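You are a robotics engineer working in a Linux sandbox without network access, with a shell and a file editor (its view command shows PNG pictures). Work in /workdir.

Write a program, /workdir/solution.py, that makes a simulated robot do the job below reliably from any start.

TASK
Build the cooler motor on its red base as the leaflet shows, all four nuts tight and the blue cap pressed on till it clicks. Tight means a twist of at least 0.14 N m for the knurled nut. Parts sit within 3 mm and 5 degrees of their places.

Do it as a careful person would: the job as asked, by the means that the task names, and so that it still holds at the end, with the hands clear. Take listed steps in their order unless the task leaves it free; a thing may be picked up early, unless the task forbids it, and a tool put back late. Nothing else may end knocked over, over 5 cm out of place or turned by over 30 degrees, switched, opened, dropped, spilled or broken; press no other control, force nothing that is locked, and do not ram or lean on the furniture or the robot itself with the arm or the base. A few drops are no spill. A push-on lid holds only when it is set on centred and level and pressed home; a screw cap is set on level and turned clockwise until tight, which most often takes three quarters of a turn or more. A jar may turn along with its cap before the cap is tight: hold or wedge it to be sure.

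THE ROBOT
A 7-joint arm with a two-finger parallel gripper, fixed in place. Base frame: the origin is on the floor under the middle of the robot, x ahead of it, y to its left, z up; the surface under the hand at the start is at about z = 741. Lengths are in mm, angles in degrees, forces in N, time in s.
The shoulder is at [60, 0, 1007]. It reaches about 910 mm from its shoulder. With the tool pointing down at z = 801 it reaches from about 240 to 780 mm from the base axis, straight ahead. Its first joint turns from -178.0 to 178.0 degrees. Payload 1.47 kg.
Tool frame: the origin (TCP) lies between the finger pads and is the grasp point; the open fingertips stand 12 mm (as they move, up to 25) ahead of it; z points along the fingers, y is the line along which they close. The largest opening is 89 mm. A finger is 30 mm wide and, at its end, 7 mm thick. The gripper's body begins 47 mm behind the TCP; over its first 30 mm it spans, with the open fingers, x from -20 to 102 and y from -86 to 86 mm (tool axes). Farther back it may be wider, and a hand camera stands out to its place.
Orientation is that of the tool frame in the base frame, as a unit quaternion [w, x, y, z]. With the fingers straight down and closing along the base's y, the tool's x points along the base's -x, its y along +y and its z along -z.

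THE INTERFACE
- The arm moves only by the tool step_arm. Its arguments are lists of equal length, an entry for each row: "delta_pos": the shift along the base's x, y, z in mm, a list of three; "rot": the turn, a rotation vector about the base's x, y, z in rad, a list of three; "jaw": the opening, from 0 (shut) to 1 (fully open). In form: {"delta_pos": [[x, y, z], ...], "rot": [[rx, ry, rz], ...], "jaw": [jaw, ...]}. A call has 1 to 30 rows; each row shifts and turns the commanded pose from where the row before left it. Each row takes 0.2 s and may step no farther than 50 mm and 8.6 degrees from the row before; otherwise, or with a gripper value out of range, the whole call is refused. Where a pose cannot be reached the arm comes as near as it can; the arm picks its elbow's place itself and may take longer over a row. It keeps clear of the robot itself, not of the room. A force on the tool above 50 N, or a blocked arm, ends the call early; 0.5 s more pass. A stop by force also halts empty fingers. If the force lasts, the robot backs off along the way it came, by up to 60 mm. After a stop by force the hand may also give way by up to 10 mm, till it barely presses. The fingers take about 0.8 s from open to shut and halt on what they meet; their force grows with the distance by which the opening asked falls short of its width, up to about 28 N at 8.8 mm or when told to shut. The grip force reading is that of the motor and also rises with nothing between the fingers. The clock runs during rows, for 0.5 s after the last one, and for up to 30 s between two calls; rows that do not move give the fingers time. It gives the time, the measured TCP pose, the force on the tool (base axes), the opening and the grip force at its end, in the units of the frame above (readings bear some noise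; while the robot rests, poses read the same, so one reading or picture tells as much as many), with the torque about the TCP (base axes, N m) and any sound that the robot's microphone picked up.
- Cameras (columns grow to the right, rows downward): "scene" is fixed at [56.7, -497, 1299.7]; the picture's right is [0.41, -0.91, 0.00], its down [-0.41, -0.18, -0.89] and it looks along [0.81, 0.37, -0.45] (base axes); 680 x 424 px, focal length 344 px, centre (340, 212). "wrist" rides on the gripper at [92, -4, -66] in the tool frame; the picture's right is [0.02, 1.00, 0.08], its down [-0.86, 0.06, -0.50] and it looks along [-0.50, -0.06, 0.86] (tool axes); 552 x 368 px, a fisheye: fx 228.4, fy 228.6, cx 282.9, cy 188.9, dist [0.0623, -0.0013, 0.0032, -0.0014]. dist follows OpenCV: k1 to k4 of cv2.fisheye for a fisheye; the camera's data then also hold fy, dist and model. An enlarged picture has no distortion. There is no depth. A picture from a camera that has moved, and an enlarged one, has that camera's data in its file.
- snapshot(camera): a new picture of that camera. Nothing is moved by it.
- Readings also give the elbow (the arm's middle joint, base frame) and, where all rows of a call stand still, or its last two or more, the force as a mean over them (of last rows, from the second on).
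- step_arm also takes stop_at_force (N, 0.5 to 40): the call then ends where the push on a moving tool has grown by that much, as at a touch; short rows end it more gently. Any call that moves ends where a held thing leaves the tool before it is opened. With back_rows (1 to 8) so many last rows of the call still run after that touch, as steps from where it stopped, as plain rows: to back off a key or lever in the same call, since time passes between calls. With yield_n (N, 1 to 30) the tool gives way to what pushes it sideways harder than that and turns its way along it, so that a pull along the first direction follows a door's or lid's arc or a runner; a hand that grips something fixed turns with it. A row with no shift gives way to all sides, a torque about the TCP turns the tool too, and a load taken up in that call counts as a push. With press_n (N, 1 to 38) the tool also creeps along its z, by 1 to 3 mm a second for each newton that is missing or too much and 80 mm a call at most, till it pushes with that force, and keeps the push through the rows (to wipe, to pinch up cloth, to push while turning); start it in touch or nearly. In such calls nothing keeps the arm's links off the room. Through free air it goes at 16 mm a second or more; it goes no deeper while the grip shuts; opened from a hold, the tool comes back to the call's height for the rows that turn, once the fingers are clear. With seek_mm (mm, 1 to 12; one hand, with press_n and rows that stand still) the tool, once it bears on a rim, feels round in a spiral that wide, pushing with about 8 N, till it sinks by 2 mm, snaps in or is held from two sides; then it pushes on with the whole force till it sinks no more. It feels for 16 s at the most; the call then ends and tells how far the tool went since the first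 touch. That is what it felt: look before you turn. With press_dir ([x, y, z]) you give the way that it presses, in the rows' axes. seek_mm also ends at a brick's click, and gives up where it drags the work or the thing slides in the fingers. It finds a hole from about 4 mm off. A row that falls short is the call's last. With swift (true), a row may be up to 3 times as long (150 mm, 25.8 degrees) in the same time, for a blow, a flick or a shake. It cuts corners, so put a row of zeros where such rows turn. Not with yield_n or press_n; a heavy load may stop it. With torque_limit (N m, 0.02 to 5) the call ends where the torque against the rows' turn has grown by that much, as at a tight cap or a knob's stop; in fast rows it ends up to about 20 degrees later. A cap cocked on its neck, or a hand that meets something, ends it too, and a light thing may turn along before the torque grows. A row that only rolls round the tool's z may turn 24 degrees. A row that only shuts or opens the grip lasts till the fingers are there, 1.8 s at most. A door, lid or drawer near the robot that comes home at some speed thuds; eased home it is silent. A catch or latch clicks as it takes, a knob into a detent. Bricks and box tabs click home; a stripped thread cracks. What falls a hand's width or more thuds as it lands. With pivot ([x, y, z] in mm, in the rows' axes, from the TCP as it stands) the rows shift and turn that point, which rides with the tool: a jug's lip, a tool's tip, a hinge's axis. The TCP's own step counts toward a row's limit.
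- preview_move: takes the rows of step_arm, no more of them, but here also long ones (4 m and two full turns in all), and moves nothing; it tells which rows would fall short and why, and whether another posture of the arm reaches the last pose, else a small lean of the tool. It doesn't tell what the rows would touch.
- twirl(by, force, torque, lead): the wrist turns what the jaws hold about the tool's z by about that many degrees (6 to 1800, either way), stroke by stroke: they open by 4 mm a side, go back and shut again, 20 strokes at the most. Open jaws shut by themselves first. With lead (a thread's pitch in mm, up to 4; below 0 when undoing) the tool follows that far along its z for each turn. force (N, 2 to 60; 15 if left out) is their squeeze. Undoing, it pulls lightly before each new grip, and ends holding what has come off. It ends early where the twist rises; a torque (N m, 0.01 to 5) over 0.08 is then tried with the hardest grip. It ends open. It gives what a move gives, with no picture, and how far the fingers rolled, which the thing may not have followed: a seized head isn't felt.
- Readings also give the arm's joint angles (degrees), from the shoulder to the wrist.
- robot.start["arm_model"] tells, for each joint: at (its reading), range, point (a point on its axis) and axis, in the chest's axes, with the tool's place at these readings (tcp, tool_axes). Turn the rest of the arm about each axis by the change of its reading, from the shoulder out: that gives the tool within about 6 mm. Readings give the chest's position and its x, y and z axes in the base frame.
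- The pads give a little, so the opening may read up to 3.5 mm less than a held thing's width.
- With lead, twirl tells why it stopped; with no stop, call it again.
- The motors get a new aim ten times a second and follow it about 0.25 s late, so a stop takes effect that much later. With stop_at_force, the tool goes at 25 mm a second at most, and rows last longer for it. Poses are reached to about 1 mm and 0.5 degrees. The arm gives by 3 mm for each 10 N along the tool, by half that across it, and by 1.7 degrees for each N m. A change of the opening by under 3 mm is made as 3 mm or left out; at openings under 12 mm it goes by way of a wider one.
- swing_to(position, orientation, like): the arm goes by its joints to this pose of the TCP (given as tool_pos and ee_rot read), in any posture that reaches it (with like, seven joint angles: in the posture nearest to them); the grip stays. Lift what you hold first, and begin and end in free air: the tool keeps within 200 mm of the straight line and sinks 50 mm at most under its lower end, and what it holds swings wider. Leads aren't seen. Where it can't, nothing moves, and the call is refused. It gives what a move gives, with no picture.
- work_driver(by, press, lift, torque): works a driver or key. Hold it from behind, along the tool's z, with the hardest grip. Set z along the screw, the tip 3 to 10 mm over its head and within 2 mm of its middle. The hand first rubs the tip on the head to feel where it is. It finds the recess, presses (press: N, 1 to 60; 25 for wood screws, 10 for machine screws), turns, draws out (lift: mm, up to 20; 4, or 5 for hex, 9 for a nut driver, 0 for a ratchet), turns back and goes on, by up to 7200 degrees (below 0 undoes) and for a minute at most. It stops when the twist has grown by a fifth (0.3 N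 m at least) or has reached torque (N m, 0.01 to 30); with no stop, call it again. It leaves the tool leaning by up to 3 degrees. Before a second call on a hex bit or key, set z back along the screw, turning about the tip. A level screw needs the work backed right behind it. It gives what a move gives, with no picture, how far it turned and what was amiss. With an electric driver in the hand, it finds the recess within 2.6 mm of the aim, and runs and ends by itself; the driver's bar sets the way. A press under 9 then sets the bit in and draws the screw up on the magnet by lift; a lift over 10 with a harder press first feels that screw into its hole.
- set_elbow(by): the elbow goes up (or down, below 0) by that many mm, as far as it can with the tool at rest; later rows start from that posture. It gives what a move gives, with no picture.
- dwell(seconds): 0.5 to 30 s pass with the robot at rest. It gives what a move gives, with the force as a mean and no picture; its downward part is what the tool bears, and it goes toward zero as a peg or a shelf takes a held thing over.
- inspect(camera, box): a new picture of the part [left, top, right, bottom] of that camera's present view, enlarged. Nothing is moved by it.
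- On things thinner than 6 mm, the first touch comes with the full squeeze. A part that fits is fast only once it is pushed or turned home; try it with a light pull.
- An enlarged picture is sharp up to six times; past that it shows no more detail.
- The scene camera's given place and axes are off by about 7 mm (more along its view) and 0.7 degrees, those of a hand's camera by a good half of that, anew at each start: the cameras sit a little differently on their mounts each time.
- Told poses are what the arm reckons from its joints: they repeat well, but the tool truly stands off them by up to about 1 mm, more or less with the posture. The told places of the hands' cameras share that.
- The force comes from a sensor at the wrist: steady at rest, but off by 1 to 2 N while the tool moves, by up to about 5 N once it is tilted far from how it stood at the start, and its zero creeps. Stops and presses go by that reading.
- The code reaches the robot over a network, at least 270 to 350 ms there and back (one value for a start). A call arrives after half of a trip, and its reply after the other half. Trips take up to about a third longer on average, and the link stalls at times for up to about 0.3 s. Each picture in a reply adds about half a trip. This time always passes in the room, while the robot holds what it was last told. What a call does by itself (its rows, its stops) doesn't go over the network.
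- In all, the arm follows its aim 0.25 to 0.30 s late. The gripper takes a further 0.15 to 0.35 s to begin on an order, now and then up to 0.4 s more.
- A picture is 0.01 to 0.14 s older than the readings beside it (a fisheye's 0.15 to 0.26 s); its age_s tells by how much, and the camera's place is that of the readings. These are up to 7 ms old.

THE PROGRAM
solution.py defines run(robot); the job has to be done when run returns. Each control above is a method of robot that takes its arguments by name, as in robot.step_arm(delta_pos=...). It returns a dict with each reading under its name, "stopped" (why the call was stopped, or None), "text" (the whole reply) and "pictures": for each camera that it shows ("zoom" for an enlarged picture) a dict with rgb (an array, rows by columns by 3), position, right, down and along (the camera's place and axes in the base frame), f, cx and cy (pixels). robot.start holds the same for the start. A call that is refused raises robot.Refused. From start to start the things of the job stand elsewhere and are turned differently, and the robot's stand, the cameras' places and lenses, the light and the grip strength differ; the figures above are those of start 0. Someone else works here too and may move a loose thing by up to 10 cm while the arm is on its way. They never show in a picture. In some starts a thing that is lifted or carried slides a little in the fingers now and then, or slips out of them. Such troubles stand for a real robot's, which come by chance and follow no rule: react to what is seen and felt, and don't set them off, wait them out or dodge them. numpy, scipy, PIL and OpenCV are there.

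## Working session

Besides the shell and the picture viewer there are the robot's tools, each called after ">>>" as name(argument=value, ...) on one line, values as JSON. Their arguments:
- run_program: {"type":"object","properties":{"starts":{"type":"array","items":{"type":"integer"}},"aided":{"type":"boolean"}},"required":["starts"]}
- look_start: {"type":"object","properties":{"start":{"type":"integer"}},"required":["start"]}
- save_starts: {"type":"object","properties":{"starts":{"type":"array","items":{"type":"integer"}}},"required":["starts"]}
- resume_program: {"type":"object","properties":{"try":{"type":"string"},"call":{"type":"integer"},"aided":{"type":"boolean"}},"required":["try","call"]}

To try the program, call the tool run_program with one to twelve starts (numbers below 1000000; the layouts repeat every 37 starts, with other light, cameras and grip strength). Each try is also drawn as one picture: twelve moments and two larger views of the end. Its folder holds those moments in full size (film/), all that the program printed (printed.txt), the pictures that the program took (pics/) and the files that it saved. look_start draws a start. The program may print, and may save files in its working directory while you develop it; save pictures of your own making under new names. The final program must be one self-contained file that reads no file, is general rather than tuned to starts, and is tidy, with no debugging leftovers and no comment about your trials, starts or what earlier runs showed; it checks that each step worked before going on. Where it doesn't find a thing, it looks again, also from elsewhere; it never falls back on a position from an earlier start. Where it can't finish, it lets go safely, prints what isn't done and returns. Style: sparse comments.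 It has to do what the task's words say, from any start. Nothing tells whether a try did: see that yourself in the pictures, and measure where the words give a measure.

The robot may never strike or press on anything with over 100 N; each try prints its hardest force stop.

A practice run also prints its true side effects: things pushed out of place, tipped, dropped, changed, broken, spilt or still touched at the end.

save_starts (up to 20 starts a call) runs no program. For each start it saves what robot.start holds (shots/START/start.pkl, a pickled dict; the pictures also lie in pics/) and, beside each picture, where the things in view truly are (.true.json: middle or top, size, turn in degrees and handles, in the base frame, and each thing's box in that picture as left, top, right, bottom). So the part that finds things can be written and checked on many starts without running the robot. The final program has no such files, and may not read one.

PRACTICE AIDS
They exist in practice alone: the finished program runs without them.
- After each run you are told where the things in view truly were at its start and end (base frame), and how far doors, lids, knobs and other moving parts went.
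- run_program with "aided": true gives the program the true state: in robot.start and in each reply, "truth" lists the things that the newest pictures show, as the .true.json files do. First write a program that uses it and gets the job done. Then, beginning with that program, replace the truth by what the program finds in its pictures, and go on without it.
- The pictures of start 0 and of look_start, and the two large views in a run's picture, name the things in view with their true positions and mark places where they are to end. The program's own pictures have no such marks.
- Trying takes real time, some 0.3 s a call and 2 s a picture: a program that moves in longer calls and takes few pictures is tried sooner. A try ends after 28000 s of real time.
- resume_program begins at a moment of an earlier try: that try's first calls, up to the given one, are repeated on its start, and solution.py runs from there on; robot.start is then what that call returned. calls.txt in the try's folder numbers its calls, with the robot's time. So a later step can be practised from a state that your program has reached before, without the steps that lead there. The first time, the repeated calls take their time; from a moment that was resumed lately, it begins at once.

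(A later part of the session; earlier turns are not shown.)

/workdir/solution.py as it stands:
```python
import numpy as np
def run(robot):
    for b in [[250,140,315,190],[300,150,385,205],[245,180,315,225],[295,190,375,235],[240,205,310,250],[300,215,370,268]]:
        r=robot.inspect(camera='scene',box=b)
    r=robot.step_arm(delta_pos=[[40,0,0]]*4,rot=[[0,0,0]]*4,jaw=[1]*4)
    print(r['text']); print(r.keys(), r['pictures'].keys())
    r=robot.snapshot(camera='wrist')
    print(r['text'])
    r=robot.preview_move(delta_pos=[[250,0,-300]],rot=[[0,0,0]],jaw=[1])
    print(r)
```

View /workdir/pics/m_scene.png

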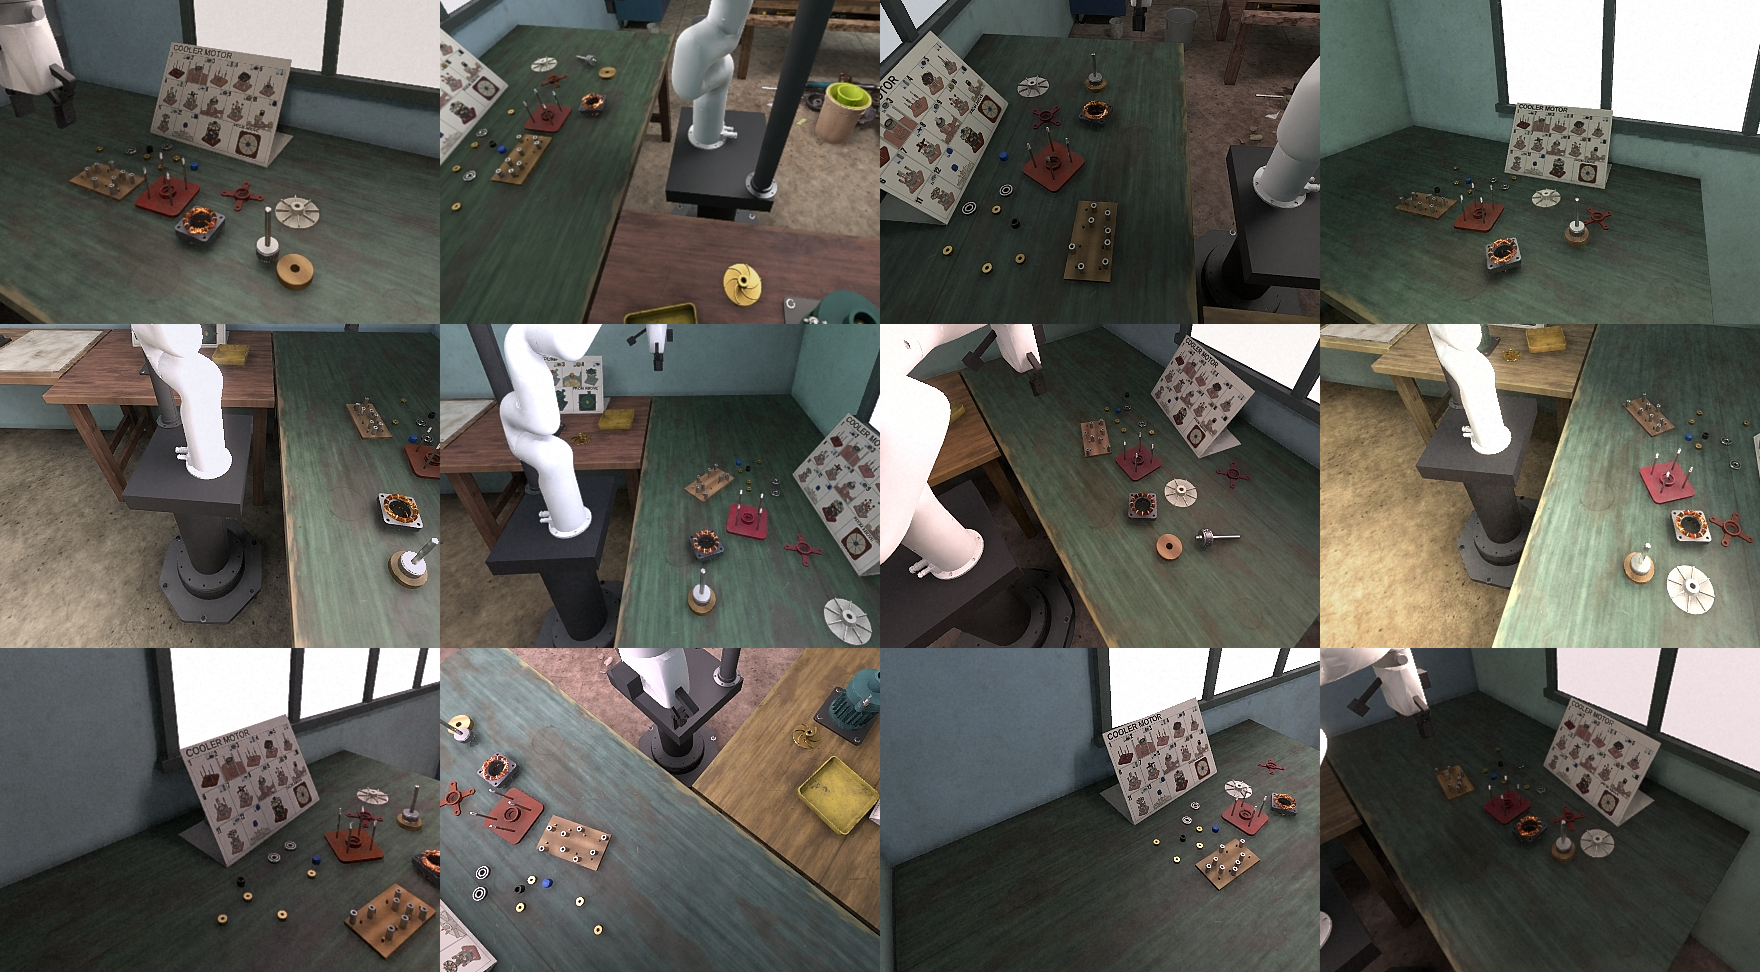

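```bash
cd /workdir && python3 - <<'EOF'
from PIL import Image
import glob
f=sorted(glob.glob('runs/004_start0/pics/*zoom.png'))
W=Image.new('RGB',(680*2,424*3))
for i,p in enumerate(f): W.paste(Image.open(p),(680*(i%2),424*(i//2)))
W.save('pics/leaf.png')
EOF
ls runs/004_start0/pics
```

```text
000_scene.json
000_scene.png
000_wrist.json
000_wrist.png
001_zoom.json
001_zoom.png
002_zoom.json
002_zoom.png
003_zoom.json
003_zoom.png
004_zoom.json
004_zoom.png
005_zoom.json
005_zoom.png
006_zoom.json
006_zoom.png
008_wrist.json
008_wrist.png
```

View /workdir/pics/leaf.png

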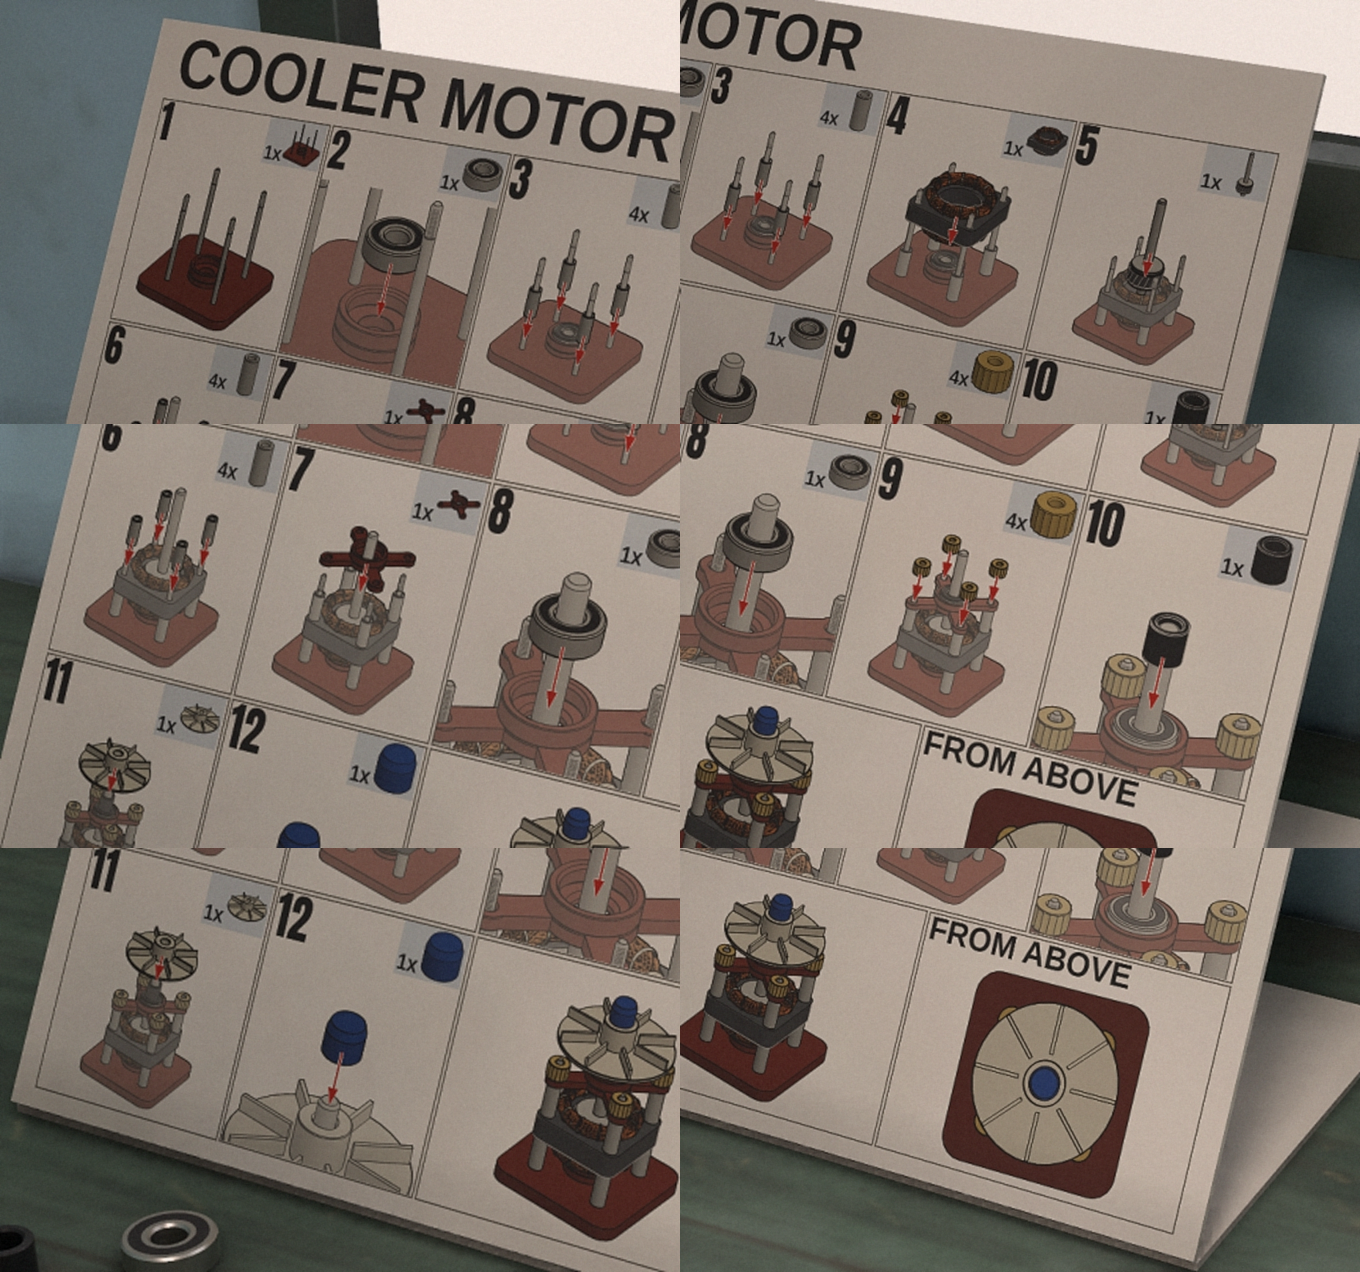

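View /workdir/pics/m_wrist.png

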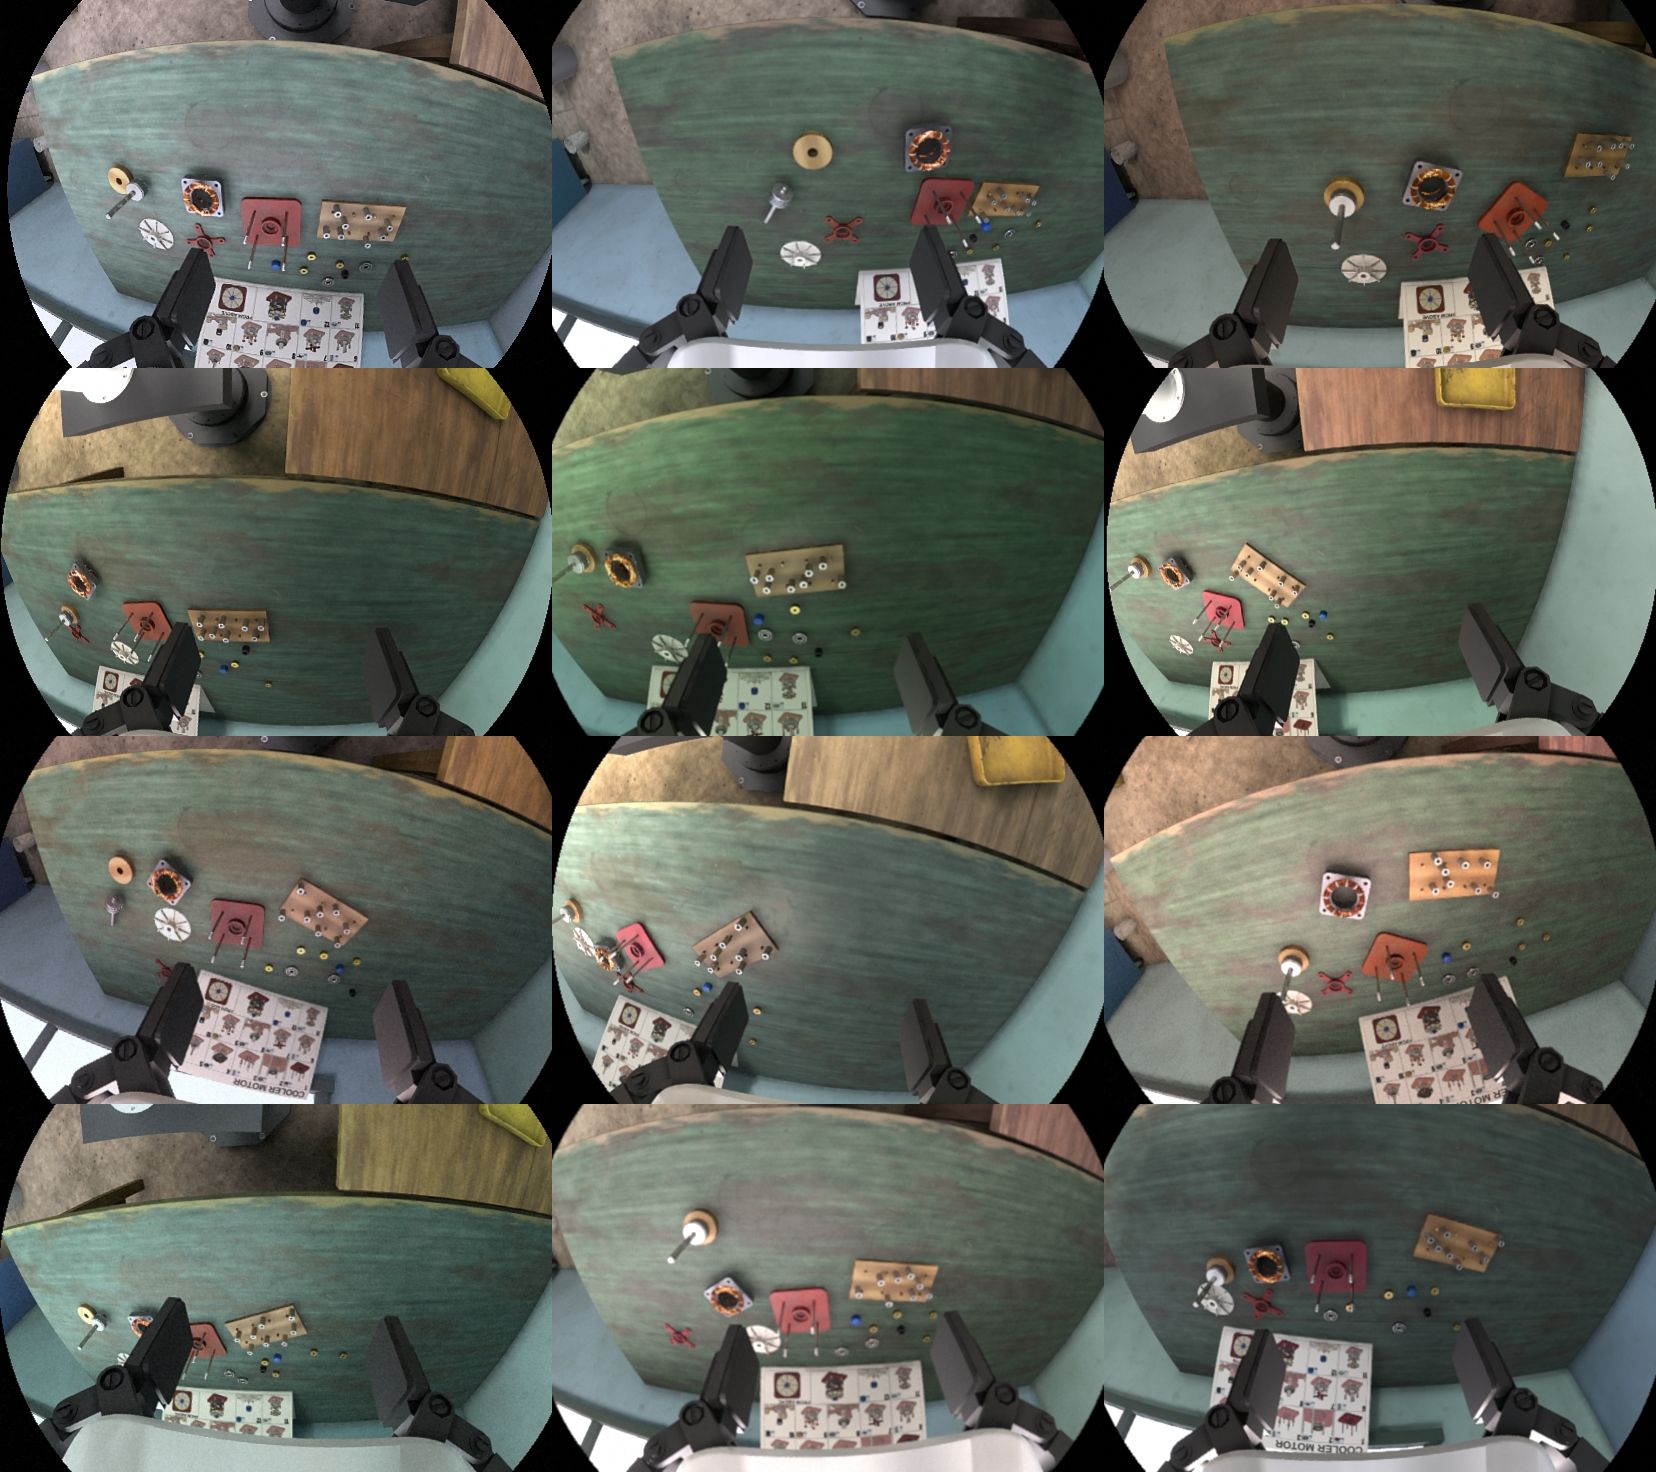

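```bash
mkdir -p /workdir/dev && cd /workdir && python3 - <<'EOF'
import json,numpy as np
for i in range(27):
    t={}
    for c in ['scene','wrist']:
        for x in json.load(open(f'/workdir/shots/{i}/pics/000_{c}.true.json'))['things']:
            t[(x['name'],tuple(x['centre']))]=x
    T=list(t.values())
    sp=np.array([x['centre'] for x in T if 'spacer' in x['name']])
    d=np.linalg.norm(sp[:,None,:2]-sp[None,:,:2],axis=2)+np.eye(8)*999
    print(i,'z0',T[0]['foot_top_z'][0],'spz',set(tuple(x['foot_top_z']) for x in T if 'spacer' in x['name']),'mind',np.sort(d.min(1)).round()[:5],'far',sorted(int(np.hypot(x['centre'][0]-60,x['centre'][1])) for x in T)[-4:],[ (x['name'],x['tilt']) for x in T if x['tilt']])
EOF
cat > dev/lib0.py <<'EOF'
import time, pickle
import numpy as np, cv2
from scipy.spatial.transform import Rotation as Rot
def q2R(q): return Rot.from_quat([q[1],q[2],q[3],q[0]]).as_matrix()
def R2q(R):
    q=Rot.from_matrix(R).as_quat(); return [float(q[3]),*map(float,q[:3])]
def down(yaw,tilt=0):
    return Rot.from_euler('ZY',[yaw,-tilt],degrees=True).as_matrix()@np.diag([1.,-1,-1])
class A:
    def __init__(s,robot):
        s.r=robot; s.up(robot.start); s.jaw=1.
        w=robot.start['pictures']['wrist']; s.fish=w
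        s.Rc=s.R.T@np.array([w['right'],w['down'],w['along']]).T; s.tc=s.R.T@(w['position']-s.p)
    def up(s,o):
        s.o=o; s.p=np.array(o['tool_pos']); s.R=q2R(o['ee_rot']); return o
    def move(s,p,R=None,step=40,**k):
        R=s.R if R is None else R
        d=np.array(p)-s.p; w=Rot.from_matrix(R@s.R.T).as_rotvec()
        n=int(max(1,np.ceil(np.linalg.norm(d)/step),np.ceil(np.degrees(np.linalg.norm(w))/8)))
        t=time.time(); t0=s.o['time']
        left=n
        while left:
            m=min(left,30); left-=m
            o=s.up(s.r.step_arm(delta_pos=[(d/n).tolist()]*m,rot=[(w/n).tolist()]*m,jaw=[s.jaw]*m,**k))
            if o['stopped']: break
        print('move',np.round(p,1),'err',np.round(s.p-p,1),np.degrees(Rot.from_matrix(s.R@R.T).as_rotvec()).round(2),o['joint angles'],o['stopped'],o['wrist_force'],'real %.1f sim %.1f'%(time.time()-t,o['time']-t0))
        return o
    def pix(s,P):
        c=s.Rc.T@(s.R.T@(np.array(P,float)-s.p)-s.tc); w=s.fish
        r=np.hypot(c[0],c[1]); th=np.arctan2(r,c[2]); k=w['dist']
        td=th*(1+k[0]*th**2+k[1]*th**4+k[2]*th**6+k[3]*th**8)
        return np.array([w['cx']+w['f']*td*c[0]/r,w['cy']+w['fy']*td*c[1]/r]),np.linalg.norm(c)
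    def zoom(s,P,rad):
        u,d=s.pix(P); h=s.fish['f']*np.arctan(rad/d)
        b=[max(0,u[0]-h),max(0,u[1]-h),min(552,u[0]+h),min(368,u[1]+h)]
        t=time.time()
        o=s.r.inspect(camera='wrist',box=[int(round(v)) for v in b])
        print('zoom',np.round(b),o['text'],'real %.1f'%(time.time()-t))
        return o['pictures']['zoom']
    def view(s,P,yaw,tilt,dist):
        R=down(yaw,tilt); c=np.array(P)-dist*(R@s.Rc[:,2])
        s.move(c-R@s.tc,R)
EOF
cat > dev/e1.py <<'EOF'
def run(robot):
    a=A(robot); T=robot.start['truth']
    t=time.time()
    o=a.up(robot.swing_to(position=[420,0,1020],orientation=R2q(down(0,0)),like=[0,-30,0,60,0,90,0]))
    print(o['text'],time.time()-t)
    z0=T[0]['foot_top_z'][0]
    a.view([620,0,z0],0,30,420)
    robot.snapshot(camera='wrist')
    o=robot.inspect(camera='wrist',box=[92,0,460,368]); print(o['text'])
    seen=set()
    for x in T:
        if x['name'] in seen: continue
        seen.add(x['name'])
        c=np.array(x['centre']); rad=max(x['size'])*0.72+14
        az=np.degrees(np.arctan2(c[1],c[0]-60))
        print(x['name'])
        for yaw,tilt,d in [(az,30,310),(az+70,0,330),(az,62,330)]:
            a.view(c,yaw,tilt,d); a.zoom(c,rad)
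EOF
cat dev/lib0.py dev/e1.py > solution.py
```

```text
0 z0 741.0 spz {(751.0, 778.0)} mind [25. 25. 28. 28. 30.] far [689, 699, 706, 733] []
1 z0 743.0 spz {(753.0, 780.0)} mind [25. 25. 28. 28. 35.] far [677, 702, 734, 787] [('motor rotor', 100)]
2 z0 737.0 spz {(747.0, 775.0)} mind [26. 26. 36. 36. 37.] far [678, 683, 761, 804] []
3 z0 740.0 spz {(749.0, 775.0)} mind [29. 29. 29. 32. 32.] far [695, 710, 724, 738] []
4 z0 749.0 spz {(758.0, 785.0)} mind [24. 24. 25. 26. 26.] far [673, 694, 717, 731] []
5 z0 741.0 spz {(751.0, 778.0)} mind [24. 24. 26. 26. 39.] far [686, 706, 716, 794] []
6 z0 731.0 spz {(741.0, 767.0)} mind [28. 28. 32. 41. 41.] far [696, 732, 799, 821] [('motor rotor', 100)]
7 z0 749.0 spz {(759.0, 785.0)} mind [32. 32. 34. 34. 36.] far [685, 722, 737, 740] []
8 z0 735.0 spz {(745.0, 772.0)} mind [24. 24. 25. 29. 38.] far [707, 713, 740, 772] []
9 z0 741.0 spz {(750.0, 777.0)} mind [37. 37. 40. 40. 41.] far [700, 717, 753, 780] []
10 z0 732.0 spz {(741.0, 767.0)} mind [24. 24. 28. 28. 32.] far [716, 716, 737, 797] []
11 z0 750.0 spz {(760.0, 787.0)} mind [24. 24. 30. 32. 37.] far [707, 723, 742, 757] []
12 z0 739.0 spz {(748.0, 774.0)} mind [28. 28. 29. 29. 35.] far [705, 724, 740, 795] []
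13 z0 747.0 spz {(757.0, 784.0)} mind [27. 27. 35. 35. 40.] far [672, 703, 713, 758] []
14 z0 731.0 spz {(741.0, 767.0)} mind [25. 25. 29. 29. 30.] far [695, 706, 729, 841] []
15 z0 750.0 spz {(759.0, 786.0)} mind [27. 27. 29. 29. 31.] far [656, 677, 754, 810] []
16 z0 735.0 spz {(745.0, 771.0)} mind [28. 28. 40. 40. 42.] far [699, 727, 755, 758] []
17 z0 736.0 spz {(745.0, 772.0)} mind [31. 31. 31. 34. 34.] far [657, 682, 689, 753] []
18 z0 744.0 spz {(753.0, 780.0)} mind [28. 28. 33. 33. 39.] far [695, 700, 723, 727] []
19 z0 741.0 spz {(751.0, 778.0)} mind [28. 28. 31. 32. 32.] far [668, 732, 737, 782] []
20 z0 732.0 spz {(741.0, 769.0)} mind [30. 30. 30. 30. 37.] far [701, 730, 734, 743] []
21 z0 732.0 spz {(741.0, 768.0)} mind [26. 26. 27. 27. 33.] far [689, 693, 756, 793] []
22 z0 734.0 spz {(743.0, 770.0)} mind [29. 29. 29. 36. 36.] far [675, 717, 743, 771] []
23 z0 734.0 spz {(744.0, 771.0)} mind [25. 25. 32. 36. 37.] far [691, 692, 720, 741] []
24 z0 742.0 spz {(752.0, 780.0)} mind [29. 29. 30. 30. 36.] far [722, 766, 794, 807] []
25 z0 738.0 spz {(748.0, 776.0)} mind [40. 40. 42. 45. 45.] far [695, 712, 718, 850] []
26 z0 743.0 spz {(753.0, 779.0)} mind [24. 24. 29. 29. 39.] far [645, 667, 748, 774] []
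```

>>> run_program(starts=[0], aided=true)

```text
start 0: the program ran to its end; ended at 90 s after 52 calls; force stops 0; side effects: none; picture: runs/005_start0/film.png
truly, at the start (base frame, mm): motor base middle [597.0, -34.0, 793.0], turned -88.0 degrees; sealed bearing middle [785.0, 108.0, 746.0], turned -67.0 degrees; sealed bearing middle [722.0, 193.0, 746.0], turned -78.0 degrees; stud spacer middle [576.0, 204.0, 764.0], turned -118.0 degrees; stud spacer middle [550.0, 153.0, 764.0], turned 134.0 degrees; stud spacer middle [573.0, 112.0, 764.0], turned -122.0 degrees; stud spacer middle [546.0, 93.0, 764.0], turned 80.0 degrees; stud spacer middle [600.0, 196.0, 764.0], turned 86.0 degrees; stud spacer middle [623.0, 168.0, 764.0], turned 132.0 degrees; stud spacer middle [601.0, 108.0, 764.0], turned 9.0 degrees; stud spacer middle [599.0, 78.0, 764.0], turned 132.0 degrees; rewound stator middle [531.0, -167.0, 762.0], turned -93.0 degrees; motor rotor middle [522.0, -324.0, 806.0], turned -114.0 degrees; bearing bracket middle [673.0, -199.0, 748.0], turned -123.0 degrees; shaft sleeve middle [751.0, 147.0, 750.0], turned -81.0 degrees; cooling fan middle [672.0, -339.0, 751.0], turned -68.0 degrees
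truly, at the end (base frame, mm): motor base middle [597.0, -34.0, 793.0], turned -88.0 degrees; sealed bearing middle [785.0, 108.0, 746.0], turned -67.0 degrees; sealed bearing middle [722.0, 193.0, 746.0], turned -78.0 degrees; stud spacer middle [573.0, 112.0, 764.0], turned -122.0 degrees; stud spacer middle [546.0, 93.0, 764.0], turned 80.0 degrees; stud spacer middle [601.0, 108.0, 764.0], turned 9.0 degrees; stud spacer middle [599.0, 78.0, 764.0], turned 132.0 degrees; rewound stator middle [531.0, -167.0, 762.0], turned -93.0 degrees; motor rotor middle [522.0, -324.0, 806.0], turned -114.0 degrees; bearing bracket middle [673.0, -199.0, 748.0], turned -123.0 degrees; shaft sleeve middle [751.0, 147.0, 750.0], turned -81.0 degrees; cooling fan middle [672.0, -339.0, 751.0], turned -68.0 degrees; knurled nut middle [715.0, 127.0, 747.0], turned -103.0 degrees; knurled nut middle [689.0, 57.0, 747.0], turned -87.0 degrees; knurled nut middle [741.0, 43.0, 747.0], turned -67.0 degrees; shaft cap middle [727.0, -26.0, 750.0], turned -95.0 degrees
] real 1.6 sim 3.3
zoom [209. 117. 353. 261.] 3.62 times; it has an f, cx and cy of its own real 1.0
move [ 378.1 -254.   974.5] err [0.1 0.7 0.5] [ 0.02 -0.02 -0.25] [-67.9, -39.2, 38.2, 160.7, 136.4, 17.0, -117.6] None [0.0, 0.6, -0.2] real 1.9 sim 3.7
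zoom [211. 117. 355. 261.] 3.62 times; it has an f, cx and cy of its own real 1.0
bearing bracket
move [ 623.  -208.1  954.6] err [ 0.8  0.7 -0.6] [0.17 0.04 0.04] [-71.5, 14.9, 52.2, 119.5, -23.5, 22.7, 14.0] None [-0.2, -0.3, 0.1] real 1.5 sim 3.3
zoom [231. 136. 337. 242.] 5.06 times; it has an f, cx and cy of its own real 0.8
move [ 738.9 -155.8  966.6] err [-4.  -1.4 -0.3] [ 0.3  -0.62 -1.19] [-20.4, 64.5, 41.1, 21.0, -36.6, 98.5, -57.3] None [-0.3, 0.2, -0.7] real 1.9 sim 3.5
zoom [235. 139. 335. 239.] 5.38 times; it has an f, cx and cy of its own real 1.0
move [ 514.9 -174.3  916.5] err [1.  1.6 0.1] [-0.02 -0.06  0.12] [-75.3, 14.8, 55.0, 160.9, 3.5, -51.7, -14.4] None [0.1, 0.0, 0.1] real 2.4 sim 4.0
zoom [235. 140. 334. 239.] 5.43 times; it has an f, cx and cy of its own real 0.9
shaft sleeve
move [712.2 114.1 956.6] err [ 0.1  0.5 -0.1] [-0.1   0.41 -0.26] [39.8, 23.3, -33.0, 103.9, 26.1, 28.5, -19.5] None [0.1, -0.8, 1.2] real 2.2 sim 4.4
zoom [263. 168. 303. 208.] 9.02 times; it has an f, cx and cy of its own real 0.9
move [786.4 217.3 968.6] err [-21.1 -28.4  -3.9] [  6.52  -6.09 -18.7 ] [17.4, 62.9, -17.1, 23.4, 19.2, 86.7, -52.5] None [0.1, 0.6, 0.0] real 1.3 sim 3.0
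zoom [275. 173. 314. 213.] 9.02 times; it has an f, cx and cy of its own real 0.9
move [601.7  89.4 918.5] err [-0.  -0.3  0.5] [-0.05  0.05 -0.12] [52.6, 5.6, -42.9, 132.4, 168.7, 19.0, -166.9] None [0.0, 0.1, 0.9] real 1.8 sim 3.7
zoom [263. 170. 302. 208.] 9.02 times; it has an f, cx and cy of its own real 0.9
cooling fan
move [ 621.2 -338.4  957.6] err [ 0.2 -0.   0.1] [-0.11 -0.03 -0.18] [16.9, 29.7, -54.8, 104.2, 45.3, 33.2, -31.8] None [0.1, 0.1, -0.2] real 1.4 sim 3.5
zoom [220. 127. 345. 252.] 4.23 times; it has an f, cx and cy of its own real 0.7
move [ 744.9 -309.2  969.6] err [-32.4  -6.3  -5.3] [  0.9   -7.65 -16.93] [-20.6, 63.8, -31.5, 23.2, 32.0, 89.4, -56.3] None [-0.7, 0.9, -0.2] real 1.3 sim 2.9
zoom [234. 132. 356. 253.] 4.33 times; it has an f, cx and cy of its own real 0.8
move [ 521.5 -284.6  919.5] err [-0.6 -0.6  1.2] [-0.16 -0.31 -0.12] [28.9, 5.4, -60.3, 134.1, 167.7, 19.7, -165.2] None [0.3, -0.5, 0.2] real 1.6 sim 3.8
zoom [224. 132. 341. 249.] 4.55 times; it has an f, cx and cy of its own real 0.8
```

```bash
cd /workdir && head -30 runs/005_start0/printed.txt | cut -c1-200; cat > dev/mont.py <<'EOF'
import sys,glob
from PIL import Image, ImageDraw
def mont(files,out,cols=3,size=552):
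    rows=(len(files)+cols-1)//cols
    ims=[Image.open(f).convert('RGB') for f in files]
    ims=[im.resize((size,int(size*im.height/im.width)),Image.LANCZOS) for im in ims]
    h=max(im.height for im in ims)
    W=Image.new('RGB',(size*cols,h*rows))
    for i,(im,f) in enumerate(zip(ims,files)):
        ImageDraw.Draw(im).text((3,3),'/'.join(f.split('/')[-3:]).replace('pics/','').replace('.png',''),fill=(255,255,0))
        W.paste(im,(size*(i%cols),h*(i//cols)))
    W.save(out)
if __name__=='__main__':
    mont(sys.argv[4:],sys.argv[1],int(sys.argv[2]),int(sys.argv[3]))
EOF
f=(runs/005_start0/pics/*zoom.png); python3 dev/mont.py pics/a.png 3 500 ${f[@]:1:12}; python3 dev/mont.py pics/b.png 3 500 ${f[@]:13:12}
```

```text
time: 3.7
tool_pos: [420.1, 0.5, 1020.2]
ee_rot: [0.001, 1.0, -0.001, 0.0]
wrist_force: [0.2, 0.0, 0.2]
torque: [0.0, 0.04, 0.0]
grip_width: 88.7
grasp_force: 0.1
joint angles: [0.2, -22.9, 0.0, 130.7, -0.1, 72.3, 0.3]
elbow: [-6.2, 0.2, 1297.1]
chest position: [0.1, 0.1, 1007.1]
chest axes: [[1.0, 0.0, 0.0], [0.0, 1.0, 0.0], [0.0, 0.0, 1.0]] 2.1534924507141113
move [ 575.7  -30.9 1057.4] err [-0.4 -1.1 -0.1] [-0.11  0.34 -0.03] [-0.4, -13.2, -3.6, 127.5, 1.9, 36.1, -5.2] None [-0.3, 0.1, 0.8] real 0.9 sim 1.8
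0.93 times; it has an f, cx and cy of its own
motor base
move [550.8 -55.2 999.6] err [0.3 0.5 0.3] [ 0.24 -0.28  0.49] [-1.8, -14.5, -4.9, 138.8, 1.8, 25.5, -5.0] None [-0.3, -0.4, 0.2] real 0.8 sim 2.3
zoom [212. 117. 357. 262.] 3.60 times; it has an f, cx and cy of its own real 0.9
move [ 650.1   24.2 1011.6] err [-0.4 -0.2  0.1] [-0.35 -0.09 -0.2 ] [5.2, 23.0, -3.6, 79.4, 1.2, 77.5, -64.5] None [0.1, -0.1, 0.6] real 1.6 sim 3.3
zoom [214. 120. 351. 256.] 3.83 times; it has an f, cx and cy of its own real 1.1
move [437.7 -49.3 961.5] err [-0.4  0.4 -0.5] [ 0.01 -0.32  0.02] [-21.4, -38.9, 22.1, 164.0, 147.2, 12.3, -135.7] None [0.2, -0.1, 0.1] real 2.4 sim 4.6
zoom [215. 121. 352. 258.] 3.83 times; it has an f, cx and cy of its own real 0.9
sealed bearing
move [744.2  77.6 952.6] err [-7.8 -1.5 -1.4] [ 0.24 -0.67  0.12] [-2.3, 64.8, 51.0, 26.1, 129.8, -67.4, -169.9] None [0.3, 0.0, -0.3] real 1.7 sim 3.3
zoom [257. 158. 310. 212.] 9.02 times; it has an f, cx and cy of its own real 1.0
move [824.7 176.  964.6] err [ -87.7 -101.4  -11.4] [ 22.68 -23.87 -68.34] [-2.4, 64.5, 50.9, 26.3, 129.9, -67.2, -169.8] None [-0.3, -0.5, 0.1] real 0.6 sim 1.6
zoom [255. 159. 308. 212.] 9.02 times; it has an f, cx and cy of its own real 0.8
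move [632.5  59.7 914.5] err [0.4 0.8 0.7] [-0.2  -0.1   0.11] [47.1, 11.8, -40.7, 127.2, 165.1, 19.2, -160.0] None [0.2, -0.2, 0.2] real 1.5 sim 2.7
zoom [258. 165. 308. 215.] 9.02 times; it has an f, cx and cy of its own real 0.9
stud spacer
move [543.2 165.1 970.6] err [-0.2 -0.4 -1. ] [-0.12 -0.1  -0.13] [119.5, 34.2, -106.0, 133.3, 60.9, 38.7, -45.5] None [-0.1, 0.1, 0.2] real 1.9 sim 3.7
zoom [258. 164. 307. 213.] 9.02 times; it has an f, cx and cy of its own real 1.0
```

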